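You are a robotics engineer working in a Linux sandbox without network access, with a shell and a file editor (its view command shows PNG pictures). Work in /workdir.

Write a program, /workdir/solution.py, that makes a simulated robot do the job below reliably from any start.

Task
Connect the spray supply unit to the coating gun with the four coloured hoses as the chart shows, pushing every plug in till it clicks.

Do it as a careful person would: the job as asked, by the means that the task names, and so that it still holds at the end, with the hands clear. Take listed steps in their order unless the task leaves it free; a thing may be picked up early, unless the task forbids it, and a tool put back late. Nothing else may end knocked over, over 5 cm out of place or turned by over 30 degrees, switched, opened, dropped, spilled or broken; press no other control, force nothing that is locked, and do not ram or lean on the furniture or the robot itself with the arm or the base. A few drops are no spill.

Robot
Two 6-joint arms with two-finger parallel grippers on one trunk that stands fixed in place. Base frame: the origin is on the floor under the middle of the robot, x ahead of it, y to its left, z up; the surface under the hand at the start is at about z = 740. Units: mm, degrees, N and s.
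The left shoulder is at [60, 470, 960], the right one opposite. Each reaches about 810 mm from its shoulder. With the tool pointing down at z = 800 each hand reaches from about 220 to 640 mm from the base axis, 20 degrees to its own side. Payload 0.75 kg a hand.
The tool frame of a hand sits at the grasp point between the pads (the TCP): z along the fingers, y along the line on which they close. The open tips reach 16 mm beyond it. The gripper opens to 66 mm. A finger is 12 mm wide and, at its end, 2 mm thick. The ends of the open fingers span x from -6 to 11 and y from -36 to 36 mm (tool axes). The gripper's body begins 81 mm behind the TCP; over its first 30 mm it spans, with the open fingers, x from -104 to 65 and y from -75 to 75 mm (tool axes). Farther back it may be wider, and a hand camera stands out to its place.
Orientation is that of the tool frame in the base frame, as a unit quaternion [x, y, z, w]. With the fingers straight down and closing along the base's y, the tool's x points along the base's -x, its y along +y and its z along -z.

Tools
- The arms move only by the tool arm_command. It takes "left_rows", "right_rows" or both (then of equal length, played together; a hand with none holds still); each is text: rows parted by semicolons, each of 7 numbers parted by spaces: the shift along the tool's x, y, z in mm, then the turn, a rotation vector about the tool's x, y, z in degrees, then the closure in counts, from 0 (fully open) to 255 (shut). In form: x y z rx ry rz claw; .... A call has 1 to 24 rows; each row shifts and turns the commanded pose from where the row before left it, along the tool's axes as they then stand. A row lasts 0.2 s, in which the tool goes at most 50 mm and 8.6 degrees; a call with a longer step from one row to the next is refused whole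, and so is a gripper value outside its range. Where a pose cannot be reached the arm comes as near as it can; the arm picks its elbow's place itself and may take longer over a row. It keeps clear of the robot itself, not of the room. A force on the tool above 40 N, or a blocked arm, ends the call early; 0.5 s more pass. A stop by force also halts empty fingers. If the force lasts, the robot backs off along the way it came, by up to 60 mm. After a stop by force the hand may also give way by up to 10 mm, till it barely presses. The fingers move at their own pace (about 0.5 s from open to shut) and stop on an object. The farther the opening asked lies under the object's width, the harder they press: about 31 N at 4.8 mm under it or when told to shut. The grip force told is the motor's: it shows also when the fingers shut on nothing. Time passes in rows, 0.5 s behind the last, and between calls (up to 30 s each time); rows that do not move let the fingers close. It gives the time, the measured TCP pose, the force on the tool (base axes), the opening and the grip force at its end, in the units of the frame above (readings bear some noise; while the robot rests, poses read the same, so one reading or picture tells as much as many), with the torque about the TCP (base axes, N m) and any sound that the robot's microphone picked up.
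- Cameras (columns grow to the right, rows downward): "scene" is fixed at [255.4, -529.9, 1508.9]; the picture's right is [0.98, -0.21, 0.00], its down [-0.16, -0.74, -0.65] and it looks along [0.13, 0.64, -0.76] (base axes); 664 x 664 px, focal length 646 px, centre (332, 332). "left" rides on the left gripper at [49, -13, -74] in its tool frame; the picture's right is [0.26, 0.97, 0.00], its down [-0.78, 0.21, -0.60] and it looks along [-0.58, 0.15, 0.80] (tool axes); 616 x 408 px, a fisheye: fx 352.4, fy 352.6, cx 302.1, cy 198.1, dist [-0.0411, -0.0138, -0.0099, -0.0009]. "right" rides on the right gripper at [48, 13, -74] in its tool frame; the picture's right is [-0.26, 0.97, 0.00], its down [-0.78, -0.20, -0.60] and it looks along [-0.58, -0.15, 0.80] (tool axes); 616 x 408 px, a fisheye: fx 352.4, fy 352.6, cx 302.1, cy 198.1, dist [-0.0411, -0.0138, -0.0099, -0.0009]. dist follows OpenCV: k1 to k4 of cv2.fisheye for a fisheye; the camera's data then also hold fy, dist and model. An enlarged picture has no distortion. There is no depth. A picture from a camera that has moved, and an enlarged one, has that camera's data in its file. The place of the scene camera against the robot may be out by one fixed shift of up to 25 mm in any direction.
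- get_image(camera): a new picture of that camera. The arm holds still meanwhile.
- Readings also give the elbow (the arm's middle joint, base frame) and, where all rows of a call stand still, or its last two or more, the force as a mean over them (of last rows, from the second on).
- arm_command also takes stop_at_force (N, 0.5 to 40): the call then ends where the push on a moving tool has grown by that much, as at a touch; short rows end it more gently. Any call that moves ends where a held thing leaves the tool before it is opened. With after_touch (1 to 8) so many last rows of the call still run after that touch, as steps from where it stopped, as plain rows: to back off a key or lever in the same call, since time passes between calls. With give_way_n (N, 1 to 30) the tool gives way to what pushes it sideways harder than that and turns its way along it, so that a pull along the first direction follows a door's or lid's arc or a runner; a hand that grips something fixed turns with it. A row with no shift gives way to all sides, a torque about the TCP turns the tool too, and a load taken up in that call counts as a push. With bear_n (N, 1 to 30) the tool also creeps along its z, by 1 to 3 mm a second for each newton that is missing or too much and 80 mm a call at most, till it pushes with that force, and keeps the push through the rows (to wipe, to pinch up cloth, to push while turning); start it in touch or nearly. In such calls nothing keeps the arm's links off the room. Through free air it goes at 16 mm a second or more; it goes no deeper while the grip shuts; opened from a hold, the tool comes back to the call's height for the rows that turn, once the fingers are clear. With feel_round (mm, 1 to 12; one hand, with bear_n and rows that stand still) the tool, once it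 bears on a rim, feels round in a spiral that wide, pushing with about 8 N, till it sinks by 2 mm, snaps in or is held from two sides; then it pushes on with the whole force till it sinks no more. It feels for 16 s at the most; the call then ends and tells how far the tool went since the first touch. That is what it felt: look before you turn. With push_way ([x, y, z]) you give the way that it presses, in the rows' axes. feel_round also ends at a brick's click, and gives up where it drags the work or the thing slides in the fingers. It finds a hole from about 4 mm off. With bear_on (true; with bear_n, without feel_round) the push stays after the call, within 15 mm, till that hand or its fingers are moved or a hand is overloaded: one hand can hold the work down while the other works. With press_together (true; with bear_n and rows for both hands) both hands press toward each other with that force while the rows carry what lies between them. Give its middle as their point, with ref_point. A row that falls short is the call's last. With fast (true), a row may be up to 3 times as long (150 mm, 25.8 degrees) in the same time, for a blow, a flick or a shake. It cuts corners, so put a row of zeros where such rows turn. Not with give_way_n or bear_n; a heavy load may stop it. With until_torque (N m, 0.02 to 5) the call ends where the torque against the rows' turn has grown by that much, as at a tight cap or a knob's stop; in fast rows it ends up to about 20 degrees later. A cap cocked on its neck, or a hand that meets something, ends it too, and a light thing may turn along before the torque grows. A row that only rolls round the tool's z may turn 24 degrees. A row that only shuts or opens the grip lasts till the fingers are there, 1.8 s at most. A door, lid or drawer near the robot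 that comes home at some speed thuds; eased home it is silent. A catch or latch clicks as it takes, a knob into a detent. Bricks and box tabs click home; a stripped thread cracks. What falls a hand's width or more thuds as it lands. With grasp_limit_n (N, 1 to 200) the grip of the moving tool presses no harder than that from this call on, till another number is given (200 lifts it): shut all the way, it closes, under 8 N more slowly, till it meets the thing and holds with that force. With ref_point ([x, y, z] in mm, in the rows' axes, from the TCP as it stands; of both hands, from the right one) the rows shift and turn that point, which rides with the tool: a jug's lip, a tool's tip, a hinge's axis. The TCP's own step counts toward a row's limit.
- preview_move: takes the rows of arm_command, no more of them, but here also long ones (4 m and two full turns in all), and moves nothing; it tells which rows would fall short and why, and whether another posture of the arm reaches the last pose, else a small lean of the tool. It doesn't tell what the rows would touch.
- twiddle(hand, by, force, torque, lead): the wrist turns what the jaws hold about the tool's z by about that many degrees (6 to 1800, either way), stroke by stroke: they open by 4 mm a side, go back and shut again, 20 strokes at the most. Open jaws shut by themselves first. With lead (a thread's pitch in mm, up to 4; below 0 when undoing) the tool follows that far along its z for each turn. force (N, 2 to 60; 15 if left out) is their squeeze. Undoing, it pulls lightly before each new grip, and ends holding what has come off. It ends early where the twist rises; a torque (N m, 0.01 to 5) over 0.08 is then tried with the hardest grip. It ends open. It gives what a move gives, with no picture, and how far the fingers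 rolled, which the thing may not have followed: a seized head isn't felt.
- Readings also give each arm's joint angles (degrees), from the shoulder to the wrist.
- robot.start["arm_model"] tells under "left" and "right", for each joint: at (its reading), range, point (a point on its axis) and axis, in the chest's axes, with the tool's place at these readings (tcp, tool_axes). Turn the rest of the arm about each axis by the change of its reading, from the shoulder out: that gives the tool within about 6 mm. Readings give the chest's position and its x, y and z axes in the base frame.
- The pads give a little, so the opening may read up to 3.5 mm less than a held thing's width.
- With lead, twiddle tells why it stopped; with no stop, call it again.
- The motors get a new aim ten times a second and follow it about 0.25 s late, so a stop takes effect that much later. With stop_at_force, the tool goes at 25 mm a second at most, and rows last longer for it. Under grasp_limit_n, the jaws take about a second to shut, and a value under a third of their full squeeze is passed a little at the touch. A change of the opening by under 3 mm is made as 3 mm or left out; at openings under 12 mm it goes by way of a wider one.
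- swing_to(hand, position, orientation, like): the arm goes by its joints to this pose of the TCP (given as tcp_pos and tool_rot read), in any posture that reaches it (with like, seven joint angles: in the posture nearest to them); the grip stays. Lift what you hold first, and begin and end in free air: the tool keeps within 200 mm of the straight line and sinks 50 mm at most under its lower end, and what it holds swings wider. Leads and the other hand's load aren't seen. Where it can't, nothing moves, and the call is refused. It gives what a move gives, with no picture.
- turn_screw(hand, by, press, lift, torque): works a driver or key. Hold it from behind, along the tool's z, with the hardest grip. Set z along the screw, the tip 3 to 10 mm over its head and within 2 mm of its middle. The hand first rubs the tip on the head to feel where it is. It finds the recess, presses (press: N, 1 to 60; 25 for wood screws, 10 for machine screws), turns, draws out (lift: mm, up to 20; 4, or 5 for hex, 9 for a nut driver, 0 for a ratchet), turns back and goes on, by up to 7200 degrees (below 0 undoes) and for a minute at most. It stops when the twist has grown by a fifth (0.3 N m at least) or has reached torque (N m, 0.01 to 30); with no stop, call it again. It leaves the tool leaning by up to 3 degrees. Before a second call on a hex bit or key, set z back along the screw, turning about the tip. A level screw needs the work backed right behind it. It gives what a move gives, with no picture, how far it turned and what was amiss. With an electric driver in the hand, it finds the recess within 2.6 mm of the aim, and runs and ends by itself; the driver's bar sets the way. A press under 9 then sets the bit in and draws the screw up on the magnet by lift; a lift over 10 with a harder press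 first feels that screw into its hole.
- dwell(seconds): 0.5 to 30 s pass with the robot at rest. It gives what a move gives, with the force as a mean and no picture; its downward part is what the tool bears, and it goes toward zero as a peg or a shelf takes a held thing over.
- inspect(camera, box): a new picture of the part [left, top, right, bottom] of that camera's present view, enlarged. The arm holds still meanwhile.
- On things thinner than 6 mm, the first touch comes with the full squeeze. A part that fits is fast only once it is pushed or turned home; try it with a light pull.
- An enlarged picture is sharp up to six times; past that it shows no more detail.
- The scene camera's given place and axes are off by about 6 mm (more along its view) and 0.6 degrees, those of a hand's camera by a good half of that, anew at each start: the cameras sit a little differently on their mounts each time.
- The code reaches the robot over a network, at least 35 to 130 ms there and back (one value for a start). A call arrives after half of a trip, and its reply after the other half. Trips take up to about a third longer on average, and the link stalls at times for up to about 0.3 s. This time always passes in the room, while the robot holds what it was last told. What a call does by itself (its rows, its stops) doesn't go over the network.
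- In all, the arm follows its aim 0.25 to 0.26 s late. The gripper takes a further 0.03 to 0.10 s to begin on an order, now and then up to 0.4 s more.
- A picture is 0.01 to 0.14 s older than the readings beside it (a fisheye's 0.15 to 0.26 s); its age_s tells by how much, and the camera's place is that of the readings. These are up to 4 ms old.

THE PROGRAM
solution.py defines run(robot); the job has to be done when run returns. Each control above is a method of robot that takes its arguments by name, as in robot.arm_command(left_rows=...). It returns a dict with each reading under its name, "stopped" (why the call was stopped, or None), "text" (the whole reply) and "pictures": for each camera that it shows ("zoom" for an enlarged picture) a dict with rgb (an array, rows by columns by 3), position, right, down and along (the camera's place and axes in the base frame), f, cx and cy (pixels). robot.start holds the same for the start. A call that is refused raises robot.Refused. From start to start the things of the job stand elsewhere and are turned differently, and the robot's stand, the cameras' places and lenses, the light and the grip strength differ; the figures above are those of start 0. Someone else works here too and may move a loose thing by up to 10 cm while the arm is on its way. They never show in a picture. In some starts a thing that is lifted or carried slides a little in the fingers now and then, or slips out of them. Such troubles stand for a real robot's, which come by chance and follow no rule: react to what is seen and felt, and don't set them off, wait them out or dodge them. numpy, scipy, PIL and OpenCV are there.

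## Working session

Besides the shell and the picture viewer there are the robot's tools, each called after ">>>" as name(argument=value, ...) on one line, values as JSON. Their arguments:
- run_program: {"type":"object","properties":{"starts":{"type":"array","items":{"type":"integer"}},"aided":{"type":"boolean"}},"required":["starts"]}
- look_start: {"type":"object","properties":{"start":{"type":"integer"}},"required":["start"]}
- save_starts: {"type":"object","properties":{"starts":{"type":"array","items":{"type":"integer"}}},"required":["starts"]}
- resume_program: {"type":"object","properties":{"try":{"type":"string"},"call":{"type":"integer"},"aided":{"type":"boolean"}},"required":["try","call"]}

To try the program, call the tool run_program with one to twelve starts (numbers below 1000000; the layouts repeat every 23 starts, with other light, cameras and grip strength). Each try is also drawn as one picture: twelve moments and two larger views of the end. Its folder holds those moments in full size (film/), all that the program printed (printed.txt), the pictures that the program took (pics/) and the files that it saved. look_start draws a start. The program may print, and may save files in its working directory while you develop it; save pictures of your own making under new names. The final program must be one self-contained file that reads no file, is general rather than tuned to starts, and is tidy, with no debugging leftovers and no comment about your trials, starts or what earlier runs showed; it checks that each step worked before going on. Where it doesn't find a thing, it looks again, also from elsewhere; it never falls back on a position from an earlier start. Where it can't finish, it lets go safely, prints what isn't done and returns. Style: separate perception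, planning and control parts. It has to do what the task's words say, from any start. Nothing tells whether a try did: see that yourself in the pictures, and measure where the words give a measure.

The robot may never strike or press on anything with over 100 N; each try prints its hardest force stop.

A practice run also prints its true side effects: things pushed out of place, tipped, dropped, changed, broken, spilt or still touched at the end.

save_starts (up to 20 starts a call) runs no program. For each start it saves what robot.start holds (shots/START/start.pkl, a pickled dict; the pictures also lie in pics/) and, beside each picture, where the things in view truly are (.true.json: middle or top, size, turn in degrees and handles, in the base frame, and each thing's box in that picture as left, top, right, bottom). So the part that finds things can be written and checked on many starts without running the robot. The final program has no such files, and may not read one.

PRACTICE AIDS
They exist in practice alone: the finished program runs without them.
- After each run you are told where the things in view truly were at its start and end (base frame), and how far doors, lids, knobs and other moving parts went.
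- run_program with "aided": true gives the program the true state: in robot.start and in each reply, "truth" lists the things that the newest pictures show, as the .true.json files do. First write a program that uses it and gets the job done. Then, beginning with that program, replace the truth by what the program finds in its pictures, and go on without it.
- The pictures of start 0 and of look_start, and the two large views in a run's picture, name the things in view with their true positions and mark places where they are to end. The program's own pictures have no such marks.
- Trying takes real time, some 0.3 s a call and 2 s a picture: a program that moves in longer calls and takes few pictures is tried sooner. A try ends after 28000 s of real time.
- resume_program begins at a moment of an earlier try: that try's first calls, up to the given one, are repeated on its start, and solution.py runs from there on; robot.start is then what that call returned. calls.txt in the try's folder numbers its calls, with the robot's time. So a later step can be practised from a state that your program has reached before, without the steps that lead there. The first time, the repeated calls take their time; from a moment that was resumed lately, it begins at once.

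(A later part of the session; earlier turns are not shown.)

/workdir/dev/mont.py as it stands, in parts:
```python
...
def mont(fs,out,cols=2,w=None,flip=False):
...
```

View /workdir/runs/063_start2003/film.png

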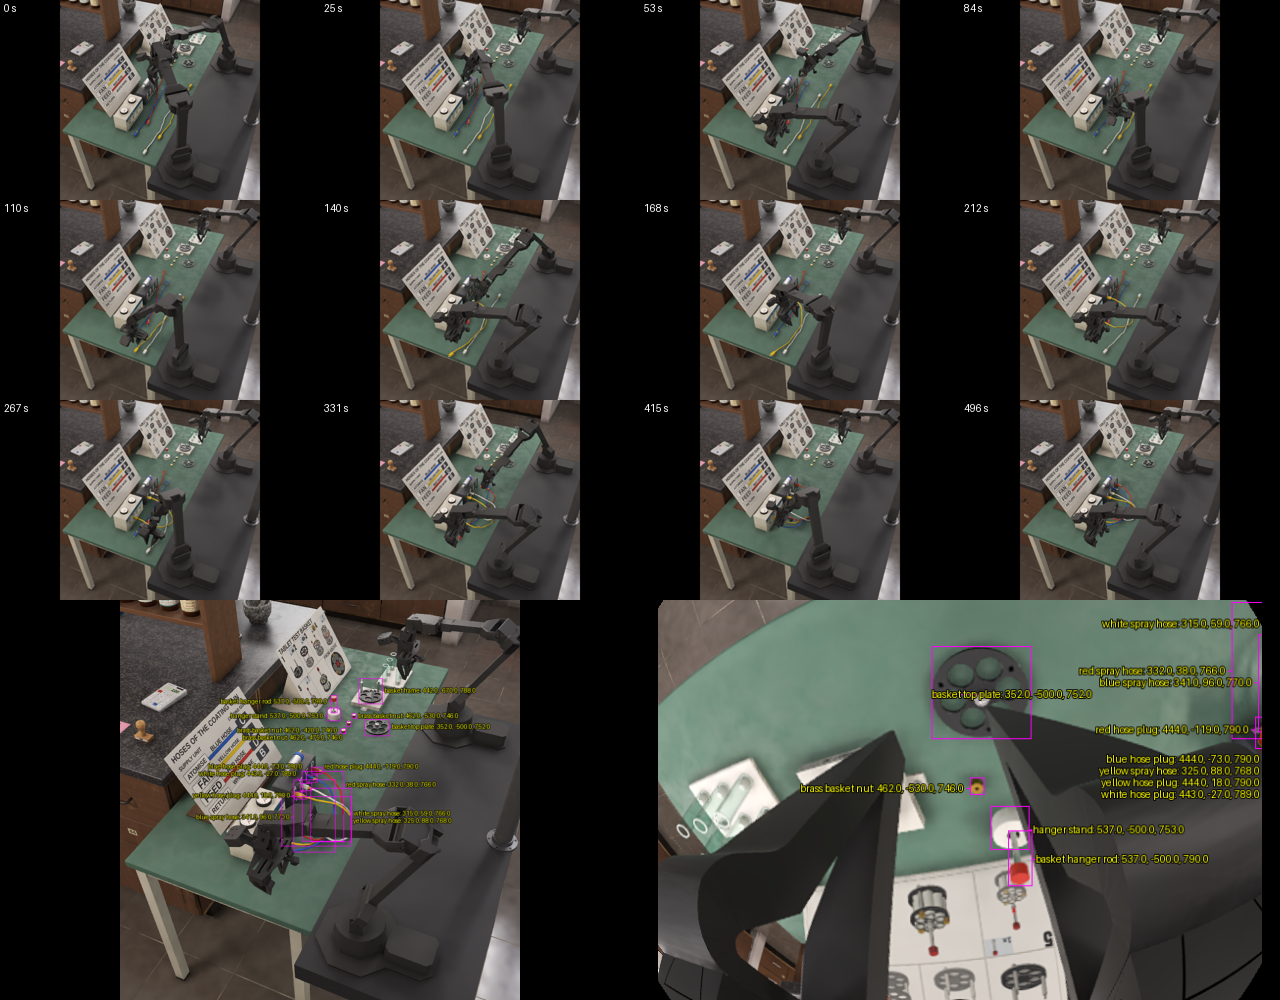

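```bash
cd /workdir; ls runs/063_start2003 runs/063_start2003/film; ls runs/063_start2003/pics | tail -20; cat dev/mont.py; tail -30 runs/063_start2003/calls.txt | cut -c1-200
```

```text
runs/063_start2003:
calls.txt
film
film.png
pics
printed.txt
solution.py

runs/063_start2003/film:
00_0s.png
01_25s.png
02_53s.png
03_84s.png
04_110s.png
05_140s.png
06_168s.png
07_212s.png
08_267s.png
09_331s.png
10_415s.png
11_496s.png
342_left.json
342_left.png
343_zoom.json
343_zoom.png
344_zoom.json
344_zoom.png
345_zoom.json
345_zoom.png
346_zoom.json
346_zoom.png
348_left.json
348_left.png
349_zoom.json
349_zoom.png
350_zoom.json
350_zoom.png
352_zoom.json
352_zoom.png
353_zoom.json
353_zoom.png
import sys,cv2,numpy as np
def mont(fs,out,cols=2,w=None,flip=False):
    ims=[]
    for f in fs:
        im=cv2.imread(f) if isinstance(f,str) else f
        if flip: im=np.ascontiguousarray(im[::-1,::-1])
        if w: im=cv2.resize(im,(w,int(im.shape[0]*w/im.shape[1])),interpolation=cv2.INTER_AREA if w<im.shape[1] else cv2.INTER_CUBIC)
        if isinstance(f,str): cv2.putText(im,f.split('/')[-1][:-4],(5,15),0,.5,(0,255,255),1)
        ims.append(im)
    W=max(i.shape[1] for i in ims); rows=[]
    for k in range(0,len(ims),cols):
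        g=ims[k:k+cols]; H=max(i.shape[0] for i in g); r=np.zeros((H,W*cols,3),np.uint8)
        for j,i in enumerate(g): r[:i.shape[0],j*W:j*W+i.shape[1]]=i
        rows.append(r)
    cv2.imwrite(out,np.vstack(rows))
if __name__=='__main__':
    a=sys.argv[1:]
    mont(a[4:],a[0],int(a[1]),int(a[2]) or None,a[3]=='1')
283 451.7 s arm_command
284 452.9 s arm_command
285 453.7 s swing_to
286 453.8 s inspect
287 457.8 s arm_command
288 457.9 s inspect
289 459.5 s arm_command
290 459.6 s inspect
291 461.3 s arm_command
292 462.8 s arm_command
293 464.6 s arm_command
294 466.4 s arm_command
295 468.2 s arm_command
296 469.4 s arm_command
297 470.8 s arm_command
298 471.6 s swing_to
299 475.9 s arm_command
300 479.3 s arm_command
301 479.4 s get_image
302 479.5 s inspect
303 480.8 s inspect
304 481.7 s inspect
305 482.5 s inspect
306 486.4 s arm_command
307 486.5 s get_image
308 486.6 s inspect
309 487.5 s inspect
310 488.5 s inspect
311 489.4 s inspect
312 495.6 s arm_command
```

```bash
cd /workdir; cat > dev/last.py <<'E'
import sys,glob,os,re
from mont import mont
import cv2
ims=[]
for run in sys.argv[2:]:
    fs=sorted(glob.glob(f'/workdir/runs/{run}/pics/*.png'),key=lambda f:int(os.path.basename(f).split('_')[0]))
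    whole=[f for f in fs if 'zoom' not in f]
    for f in whole[-2:]:
        im=cv2.imread(f)[::-1,::-1].copy()
        cv2.putText(im,run[-4:]+' '+os.path.basename(f),(5,15),0,.5,(0,255,255),1)
        ims.append(im)
mont(ims,sys.argv[1],2,None)
E
cd dev; python last.py ../tmp/m.png 063_start2003 063_start2008 063_start2012; for r in 2003 2008 2012; do ls ../runs/063_start$r/pics | grep png | sort -n | tail -10 | tr '\n' ' '; echo; done
```

```text
342_left.png 343_zoom.png 344_zoom.png 345_zoom.png 346_zoom.png 348_left.png 349_zoom.png 350_zoom.png 352_zoom.png 353_zoom.png 
337_left.png 338_zoom.png 339_zoom.png 340_zoom.png 341_zoom.png 344_left.png 345_zoom.png 346_zoom.png 347_zoom.png 348_zoom.png 
331_left.png 332_zoom.png 333_zoom.png 334_zoom.png 335_zoom.png 337_left.png 338_zoom.png 339_zoom.png 340_zoom.png 341_zoom.png 
```

View /workdir/tmp/m.png

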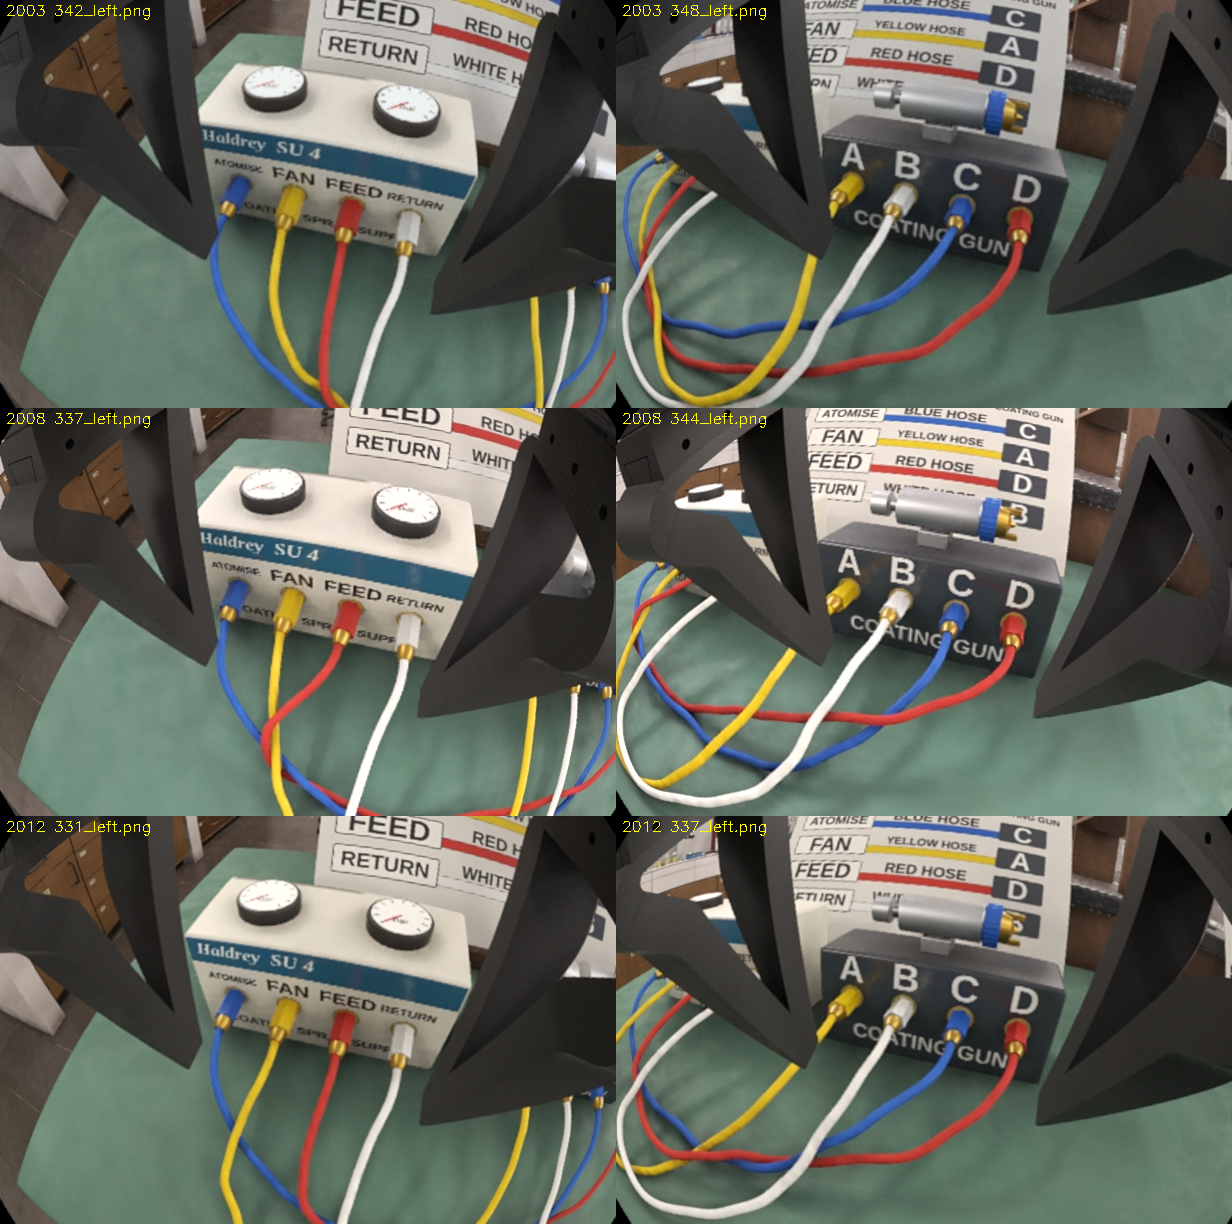

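```bash
cd /workdir/runs; python ../dev/mont.py ../tmp/m.png 4 300 1 063_start2003/pics/34[3-6]_zoom.png 063_start2008/pics/33[89]_zoom.png 063_start2008/pics/34[01]_zoom.png 063_start2012/pics/33[2-5]_zoom.png; grep -n -i "stop\|thud" 063_start2004/calls.txt | head -20;  grep -n -i "stop\|thud\|left the" 063_start2010/calls.txt | head; cat 063_start2004/printed.txt 063_start2010/printed.txt
```

```text
yellow hose to socket 1 of the gun unit: the plug cannot be seen from close by
yellow hose to socket 1 of the gun unit: the right arm was stopped: stopped in row 4 (right hand): the force on the tool passed its limit at 40 N (the readings are from after the stop); the commanded pose is now the measured one
blue hose to socket 3 of the gun unit: the left arm did not get to its place
blue hose to socket 3 of the gun unit: the right arm was stopped: stopped in row 3 (right hand): the held thing left the tool; the commanded pose is now the measured one
```

View /workdir/tmp/m.png

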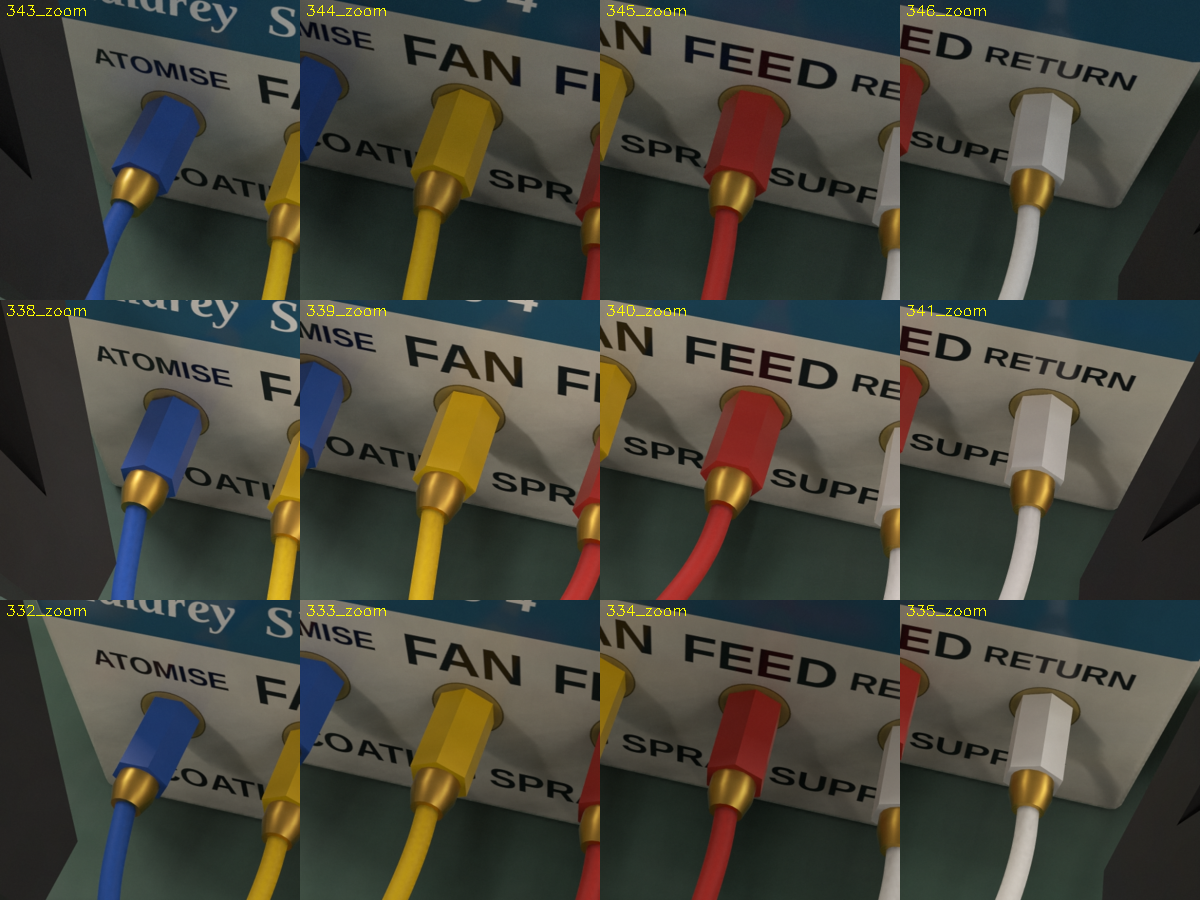

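```bash
cd /workdir/runs/063_start2004; cat calls.txt | awk '{printf "%s:%s:%s ", $1,$2,substr($4,1,5)}' | fold -w 200 | head -40; ls pics | grep png | sort -n | tr '\n' ' ' | fold -w 200; ls film
```

```text
1:5.0:arm_c 2:7.1:arm_c 3:7.3:get_i 4:10.1:arm_c 5:10.3:get_i 6:14.1:arm_c 7:14.3:get_i 8:19.6:arm_c 9:19.8:get_i 10:23.6:arm_c 11:23.7:get_i 12:23.9:inspe 13:26.4:arm_c 14:26.5:get_i 15:26.8:inspe 16
:32.2:arm_c 17:36.9:arm_c 18:37.1:get_i 19:40.4:arm_c 20:40.6:get_i 21:44.8:arm_c 22:45.0:get_i 23:49.8:arm_c 24:50.0:get_i 25:52.8:arm_c 26:52.9:get_i 27:53.1:inspe 28:55.7:arm_c 29:55.8:get_i 30:56.
1:inspe 31:59.7:arm_c 32:59.9:get_i 33:64.0:arm_c 34:64.2:get_i 35:68.5:arm_c 36:68.6:get_i 37:74.8:arm_c 38:75.9:arm_c 39:76.8:swing 40:80.5:arm_c 41:80.6:get_i 42:83.4:arm_c 43:83.6:get_i 44:86.5:ar
m_c 45:86.8:get_i 46:87.5:previ 47:91.6:arm_c 48:91.8:get_i 49:92.7:inspe 50:93.6:previ 51:96.8:arm_c 52:97.0:inspe 53:98.8:arm_c 54:100.1:arm_c 55:101.5:arm_c 56:102.8:arm_c 57:103.8:swing 58:104.0:i
nspe 59:109.0:arm_c 60:109.2:inspe 61:110.8:arm_c 62:110.9:inspe 63:112.9:arm_c 64:115.8:arm_c 65:117.4:arm_c 66:119.3:arm_c 67:121.2:arm_c 68:122.7:arm_c 69:124.1:arm_c 70:125.0:swing 71:128.3:arm_c 
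72:132.1:arm_c 73:132.2:get_i 74:133.6:previ 75:137.7:arm_c 76:137.9:get_i 77:139.0:inspe 78:140.3:previ 79:142.9:arm_c 80:143.1:inspe 81:144.8:arm_c 82:146.1:arm_c 83:147.6:arm_c 84:149.7:arm_c 85:15
0.9:arm_c 86:151.8:swing 87:151.9:inspe 88:157.3:arm_c 89:157.4:inspe 90:159.2:arm_c 91:159.3:inspe 92:161.1:arm_c 93:164.0:arm_c 94:166.8:arm_c 95:168.3:arm_c 96:170.2:arm_c 97:171.3:arm_c 98:172.7:a
rm_c 99:174.2:arm_c 100:175.5:arm_c 101:177.2:arm_c 102:178.1:swing 103:182.8:arm_c 104:184.9:arm_c 105:185.1:get_i 106:186.5:previ 107:190.6:arm_c 108:190.8:get_i 109:191.6:inspe 110:192.6:previ 111:
195.4:arm_c 112:195.5:inspe 113:197.1:arm_c 114:198.2:arm_c 115:199.4:arm_c 116:200.9:arm_c 117:202.2:arm_c 118:203.1:swing 119:203.3:inspe 120:208.0:arm_c 121:208.2:inspe 122:209.7:arm_c 123:209.9:in
spe 124:211.8:arm_c 125:213.5:arm_c 126:215.4:arm_c 127:216.7:arm_c 128:218.2:arm_c 129:219.0:swing 130:222.9:arm_c 131:226.6:arm_c 132:226.8:get_i 133:232.7:arm_c 134:235.6:arm_c 135:235.7:get_i 136:
237.8:previ 137:241.1:arm_c 138:245.4:arm_c 139:245.6:get_i 140:246.6:inspe 141:247.7:previ 142:250.9:arm_c 143:251.1:inspe 144:252.9:arm_c 145:254.2:arm_c 146:255.7:arm_c 147:257.0:arm_c 148:257.9:sw
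ing 149:258.0:inspe 150:262.5:arm_c 151:262.6:inspe 152:264.2:arm_c 153:264.4:inspe 154:266.4:arm_c 155:268.1:arm_c 156:269.1:arm_c 157:273.2:arm_c 158:275.1:arm_c 159:276.1:arm_c 160:277.2:arm_c 161:
278.6:arm_c 162:280.3:arm_c 163:281.2:swing 164:285.7:arm_c 165:285.9:get_i 166:287.3:previ 167:290.4:arm_c 168:290.6:get_i 169:291.5:inspe 170:292.5:previ 171:296.1:arm_c 172:296.3:inspe 173:297.9:ar
m_c 174:299.1:arm_c 175:300.6:arm_c 176:302.1:arm_c 177:302.9:swing 178:303.1:inspe 179:307.1:arm_c 180:307.2:inspe 181:308.7:arm_c 182:308.9:inspe 183:310.6:arm_c 184:312.1:arm_c 185:313.1:arm_c 186:
314.4:arm_c 187:316.7:arm_c 188:318.2:arm_c 189:320.4:arm_c 190:321.6:arm_c 191:323.0:arm_c 192:324.7:arm_c 193:325.6:swing 194:328.9:arm_c 195:329.0:get_i 196:333.9:arm_c 197:337.0:arm_c 198:337.2:ge
t_i 199:339.0:previ 200:342.1:arm_c 201:342.3:get_i 202:343.3:inspe 203:344.5:previ 204:347.6:arm_c 205:347.8:inspe 206:349.4:arm_c 207:350.6:arm_c 208:352.1:arm_c 209:353.4:arm_c 210:354.5:swing 211:
354.6:inspe 212:358.6:arm_c 213:358.8:inspe 214:360.3:arm_c 215:360.4:inspe 216:362.2:arm_c 217:363.7:arm_c 218:365.6:arm_c 219:367.5:arm_c 220:368.9:arm_c 221:370.4:arm_c 222:371.3:swing 223:375.4:ar
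m_c 224:375.6:get_i 225:377.2:previ 226:380.6:arm_c 227:380.8:get_i 228:381.9:inspe 229:383.5:previ 230:386.1:arm_c 231:386.3:inspe 232:387.9:arm_c 233:389.1:arm_c 234:390.6:arm_c 235:391.9:arm_c 236:
392.8:swing 237:392.9:inspe 238:398.1:arm_c 239:398.4:inspe 240:400.1:arm_c 241:400.3:inspe 242:402.2:arm_c 243:405.0:arm_c 244:407.9:arm_c 245:409.4:arm_c 246:410.6:arm_c 247:412.4:arm_c 248:413.7:ar
m_c 249:415.2:arm_c 250:416.2:arm_c 251:417.1:swing 252:418.4:arm_c 253:420.0:arm_c 254:420.9:swing 255:421.7:previ 256:427.2:arm_c 257:428.1:arm_c 258:428.2:get_i 259:429.7:inspe 260:431.0:previ 261:
434.2:arm_c 262:434.4:inspe 263:436.1:arm_c 264:437.3:arm_c 265:438.8:arm_c 266:440.3:arm_c 267:441.4:swing 268:441.6:inspe 269:446.7:arm_c 270:446.8:inspe 271:448.4:arm_c 272:448.6:inspe 273:450.5:ar
m_c 274:452.0:arm_c 275:453.3:arm_c 276:454.7:arm_c 277:456.2:arm_c 278:457.1:swing 279:460.6:arm_c 280:464.4:arm_c 281:464.5:get_i 282:466.6:previ 283:468.8:arm_c 284:469.0:get_i 285:470.2:inspe 286:
471.7:previ 287:475.1:arm_c 288:475.3:inspe 289:477.0:arm_c 290:478.1:arm_c 291:479.1:arm_c 292:480.4:arm_c 293:481.9:arm_c 294:483.3:arm_c 295:484.2:swing 296:484.4:inspe 297:488.2:arm_c 298:488.3:in
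spe 299:489.8:arm_c 300:489.9:inspe 301:491.7:arm_c 302:493.4:arm_c 303:495.4:arm_c 304:496.4:arm_c 305:498.3:arm_c 306:500.2:arm_c 307:501.6:arm_c 308:503.1:arm_c 309:504.2:swing 310:508.5:arm_c 311:
511.8:arm_c 312:512.0:get_i 313:512.1:inspe 314:513.1:inspe 315:514.0:inspe 316:515.0:inspe 317:518.7:arm_c 318:518.8:get_i 319:519.0:inspe 320:519.9:inspe 321:520.8:inspe 322:521.7:inspe 323:527.3:ar
m_c 000_left.png 000_right.png 000_scene.png 004_left.png 007_left.png 009_left.png 012_left.png 014_left.png 015_zoom.png 018_left.png 019_zoom.png 023_right.png 026_right.png 028_right.png 031_right.png
 033_right.png 034_zoom.png 037_right.png 038_zoom.png 040_right.png 043_right.png 045_right.png 052_left.png 054_left.png 057_left.png 061_left.png 062_zoom.png 066_zoom.png 073_zoom.png 076_zoom.png
 078_zoom.png 092_right.png 095_right.png 096_zoom.png 100_zoom.png 108_zoom.png 110_zoom.png 113_zoom.png 129_left.png 133_left.png 134_zoom.png 137_zoom.png 145_zoom.png 147_zoom.png 149_zoom.png 16
0_right.png 163_left.png 168_right.png 169_zoom.png 172_zoom.png 179_zoom.png 181_zoom.png 183_zoom.png 197_right.png 200_right.png 201_zoom.png 204_zoom.png 211_zoom.png 213_zoom.png 215_zoom.png 229
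_right.png 233_left.png 236_left.png 237_zoom.png 240_zoom.png 246_zoom.png 249_zoom.png 251_zoom.png 260_left.png 264_left.png 265_zoom.png 268_zoom.png 274_zoom.png 276_zoom.png 278_zoom.png 297_lef
t.png 298_zoom.png 301_zoom.png 307_zoom.png 309_zoom.png 311_zoom.png 321_right.png 324_right.png 325_zoom.png 329_zoom.png 337_zoom.png 339_zoom.png 341_zoom.png 354_left.png 355_zoom.png 356_zoom.p
ng 357_zoom.png 358_zoom.png 360_left.png 361_zoom.png 362_zoom.png 363_zoom.png 364_zoom.png 00_0s.png
01_26s.png
02_56s.png
03_87s.png
04_109s.png
05_140s.png
06_177s.png
07_227s.png
08_286s.png
09_359s.png
10_450s.png
11_527s.png
```

```bash
cd /workdir; cat parts/30_arm.py
```

```text
# ======================================================================================================
# Control
# ======================================================================================================

class Setback(Exception):
    """A step did not work out."""


def pose_in(reply, side):
    return Pose(np.array(reply[f'{side}_tcp_pos'], float), Rotation.from_quat(reply[f'{side}_tool_rot']).as_matrix())


def camera_in(picture):
    axes = np.transpose([picture['right'], picture['down'], picture['along']])
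    return Pose(np.array(picture['position'], float), Rotation.from_matrix(axes).as_matrix())


class Lags:
    """How far each joint trails its command: by a sag, and by friction against the way it last went."""

    def __init__(self):
        self.values = np.array([[0, -0.45, 0.05, 0, 0, 0], [0.22, 1.15, 0.5, 0.22, 0.22, 0.2]]).T
        self.doubts = np.tile(np.diag([0.3, 0.15]) ** 2, (6, 1, 1))

    def expected(self, ways):
        return self.values[:, 0] + ways * self.values[:, 1]

    def learn(self, seen, ways, travel):
        """A Kalman filter for each joint."""
        self.doubts += np.diag([0.02, 0.008]) ** 2 * (1 + travel / 3)
        for k in np.flatnonzero(ways):
            slope = np.array([1, ways[k]])
            gain = self.doubts[k] @ slope / (slope @ self.doubts[k] @ slope + 0.1 ** 2)
            self.values[k] += gain * np.clip(seen[k] - slope @ self.values[k], -1, 1)
            self.doubts[k] -= np.outer(gain, slope @ self.doubts[k])
        self.values[:, 1] = self.values[:, 1].clip(0.05)


class Arm:
    """One arm with its gripper and camera. Poses are the true ones, as far as the bench knows them."""
    STIFFNESS = np.array([2.8, 2.8, 2.8, 1.5, 2.4, 2.8])  # of the joints, in N m per degree
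    LONGEST_TURN = 15.0  # of a joint, in one row

    def __init__(self, robot, side, bench):
        self.robot, self.side, self.bench = robot, side, bench
        self.lags = Lags()
        self.sounds, self.finger_views = [], []
        self.take_in(robot.start)
        self.command, self.asked_opening = self.read, FULL_OPENING
        self.given_mount = self.mount = self.read.inverse() @ camera_in(robot.start['pictures'][side])
        self.cast = colour_cast(View(robot.start['pictures'][side], self.read, self.mount, self.opening))

    @property
    def chain(self):
        return self.bench.chains[self.side]

    @property
    def pose(self):
        return self.chain.forward(self.joints)[0]

    def command_for(self, joints):
        return self.chain.given.forward(joints)[0]

    def call(self, control, **arguments):
        try:
            return getattr(self.robot, control)(**arguments)
        except self.robot.Refused as refusal:
            raise Setback(f'the robot refused a call: {refusal}') from refusal

    def take_in(self, reply):
        self.read = pose_in(reply, self.side)
        self.joints = self.chain.given.solve(self.read, np.array(reply[f'{self.side}_joint angles'])[Chain.MOVING])[0]
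        self.opening = reply[f'{self.side}_opening']
        self.force = np.array(reply[f'{self.side}_force'])
        self.stopped = reply['stopped']
        self.sounds += re.findall(r'heard: (.*)', reply['text'])

    def view_of(self, picture):
        joints = self.chain.given.solve(camera_in(picture) @ self.given_mount.inverse(), self.joints)[0]
        return View(picture, self.chain.forward(joints)[0], self.mount, self.opening, joints, self.cast)

    def find_fingers(self, picture):
        """Takes in one more picture of the open fingers, which show where the camera truly sits. Returns its view."""
        self.finger_views.append(View(picture, Pose(np.zeros(3)), self.given_mount, self.opening))
        self.mount = measure_mount(self.finger_views)
        return self.view_of(picture)

    def look(self, points=None):
        """A new picture; with points, an enlarged one of the part that holds them."""
        if points is None:
            return self.view_of(self.call('get_image', camera=self.side)['pictures'][self.side])
        whole = View(self.robot.start['pictures'][self.side], self.pose, self.mount, self.opening)
        pixels = whole.project(points)
        half = np.clip(np.ptp(pixels, axis=0).max() / 2 + 4, 52, whole.size.min() / 2 - 1)
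        middle = np.clip((pixels.min(0) + pixels.max(0)) / 2, half, whole.size - half)
        box = [int(value) for value in (*(middle - half), *(middle + half))]
        return self.view_of(self.call('inspect', camera=self.side, box=box)['pictures']['zoom'])

    def rows(self, start, commands, longest=45.0, widest=8.3):
        claw = round(255 * (1 - self.asked_opening / FULL_OPENING))
        rows = []
        for before, command in zip([start, *commands], commands):
            step = before.inverse() @ command
            count = int(max(np.linalg.norm(step.p) / longest, np.linalg.norm(turn_of(step.R)) / widest)) + 1
            part = turn_of(step.R) / count
            rows += [' '.join(f'{value:.3f}' for value in (*step.p @ turn(k * part) / count, *part)) + f' {claw}'
                     for k in range(count)]
        return rows

    def send(self, commands):
        """Commands these poses, a row each, and holds the last for one more. Returns whether all rows ran."""
        rows, self.command = self.rows(self.command, [*commands, commands[-1]]), commands[-1]
        for first in range(0, len(rows), 24):
            reply = self.call('arm_command', **{f'{self.side}_rows': ';'.join(rows[first:first + 24])})
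            self.take_in(reply)
            if self.stopped or 'out of reach' in reply['text']:
                self.command = self.read
                return False
        return True

    def course(self, stops, stride):
        """The commands that take the hand through these poses: each joint is led by as much as it is going to trail.

        Also returns each joint's last angle, and how far it goes since it last turns back.
        """
        stops, joints = [self.pose, *stops], self.joints
        runs, commands = np.zeros(6), []
        for pose in (pose for a, b in zip(stops, stops[1:]) for pose in self.chain.between(a, b, stride)):
            last, (joints, _) = joints, self.chain.solve(pose, joints)
            step = joints - last
            runs = np.where(step * runs >= 0, runs + step, np.where(np.abs(step) > 0.04, step, runs))
            lead = self.lags.expected(np.sign(runs) * (np.abs(runs) > 0.04))
            between = np.linspace(last, joints, int(np.abs(step).max() / self.LONGEST_TURN) + 2)[1:]
            commands += [self.command_for(each + lead) for each in between]
        return commands, joints, runs

    def can_go(self, *stops):
        """Whether the robot would let the hand get to the last of these poses."""
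        commands = self.course(stops, 60.0)[0]
        rows = self.rows(self.command, commands[::-(len(commands) // 20 + 1)][::-1], 500, 90)
        reply = self.call('preview_move', **{f'{self.side}_rows': ';'.join(rows)})
        return not re.search(rf'row {len(rows)}\b', reply['text'])

    def move(self, *stops, stride=30.0):
        before = self.joints
        commands, joints, runs = self.course(stops, stride)
        complete = self.send(commands)
        if self.stopped:
            raise Setback(f'the {self.side} arm was stopped: {self.stopped}')
        ways = np.sign(runs) * (np.abs(runs) > 0.04)
        seen = self.chain.given.solve(self.command, joints)[0] - self.joints
        if not complete or np.abs(seen - self.lags.expected(ways)).max() > 2.5:
            self.relax()
            if np.linalg.norm(self.pose.p - stops[-1].p) > 25:
                raise Setback(f'the {self.side} arm did not get to its place')
            return
        moved, direct = self.joints - before, np.abs(joints - before - runs) < 0.01
        went = np.where(direct & (np.abs(moved) > 0.06), np.sign(moved), ways * (direct | (np.abs(runs) > 0.5)))
        self.lags.learn(seen, went, np.abs(moved).sum())

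    def reach(self, pose, within, point=np.zeros(3)):
        """Goes slowly to the pose, and corrects till the point (in the tool frame) is that near its place."""
        for _ in range(4):
            self.move(pose, stride=10.0)
            miss = np.linalg.norm(self.pose.place(point) - pose.place(point))
            if miss < within:
                return
        if miss > within + 3:
            raise Setback(f'the {self.side} arm did not get to its place')

    def push(self, pose, point, force):
        """Aims at the pose, pushes the point (in the tool frame) ahead with the force for a moment, and eases off."""
        joints = self.chain.solve(pose, self.joints)[0]
        slopes = self.chain.forward(joints)[1]
        ways = np.clip(3000 * np.linalg.pinv(slopes)[:, 0], -1, 1) * np.sign(force)
        levers = slopes[0] + np.cross(slopes[3:].T, pose.R @ point)[:, 0] / Chain.HAND_LENGTH
        pressing = self.command_for(joints + self.lags.expected(ways) + levers / 1000 * force / self.STIFFNESS)
        self.send([pressing] * 4 + [self.command_for(joints + self.lags.expected(0))])

    def travel(self, goal, boxes):
        self.move(*route(self.chain, self.pose, goal, max(self.opening, self.asked_opening), boxes))

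    def grip(self, opening):
        self.asked_opening = opening
        self.send([self.command] * 2)

    def relax(self):
        """Takes the push off the joints."""
        self.send([self.command_for(self.joints + self.lags.expected(0))])
        self.anchor()

    def anchor(self):
        """Gives the robot the present command as an absolute pose, since a hard contact may have changed its own."""
        with suppress(self.robot.Refused):
            self.take_in(self.robot.swing_to(hand=self.side, position=self.command.p.tolist(),
                                             orientation=Rotation.from_matrix(self.command.R).as_quat().tolist(),
                                             like=np.insert(self.joints, 2, 0).tolist()))

    def heard(self, sound):
        return any(sound in each for each in self.sounds)
```

```bash
cd /workdir/runs/063_start2004; python ../../dev/mont.py ../../tmp/m.png 4 320 1 pics/{168_right,179_zoom,183_zoom,197_right,200_right,211_zoom,215_zoom,229_right,236_left,251_zoom,264_left,278_zoom,297_left,311_zoom,324_right,341_zoom}.png
```

```text
(no output)
```

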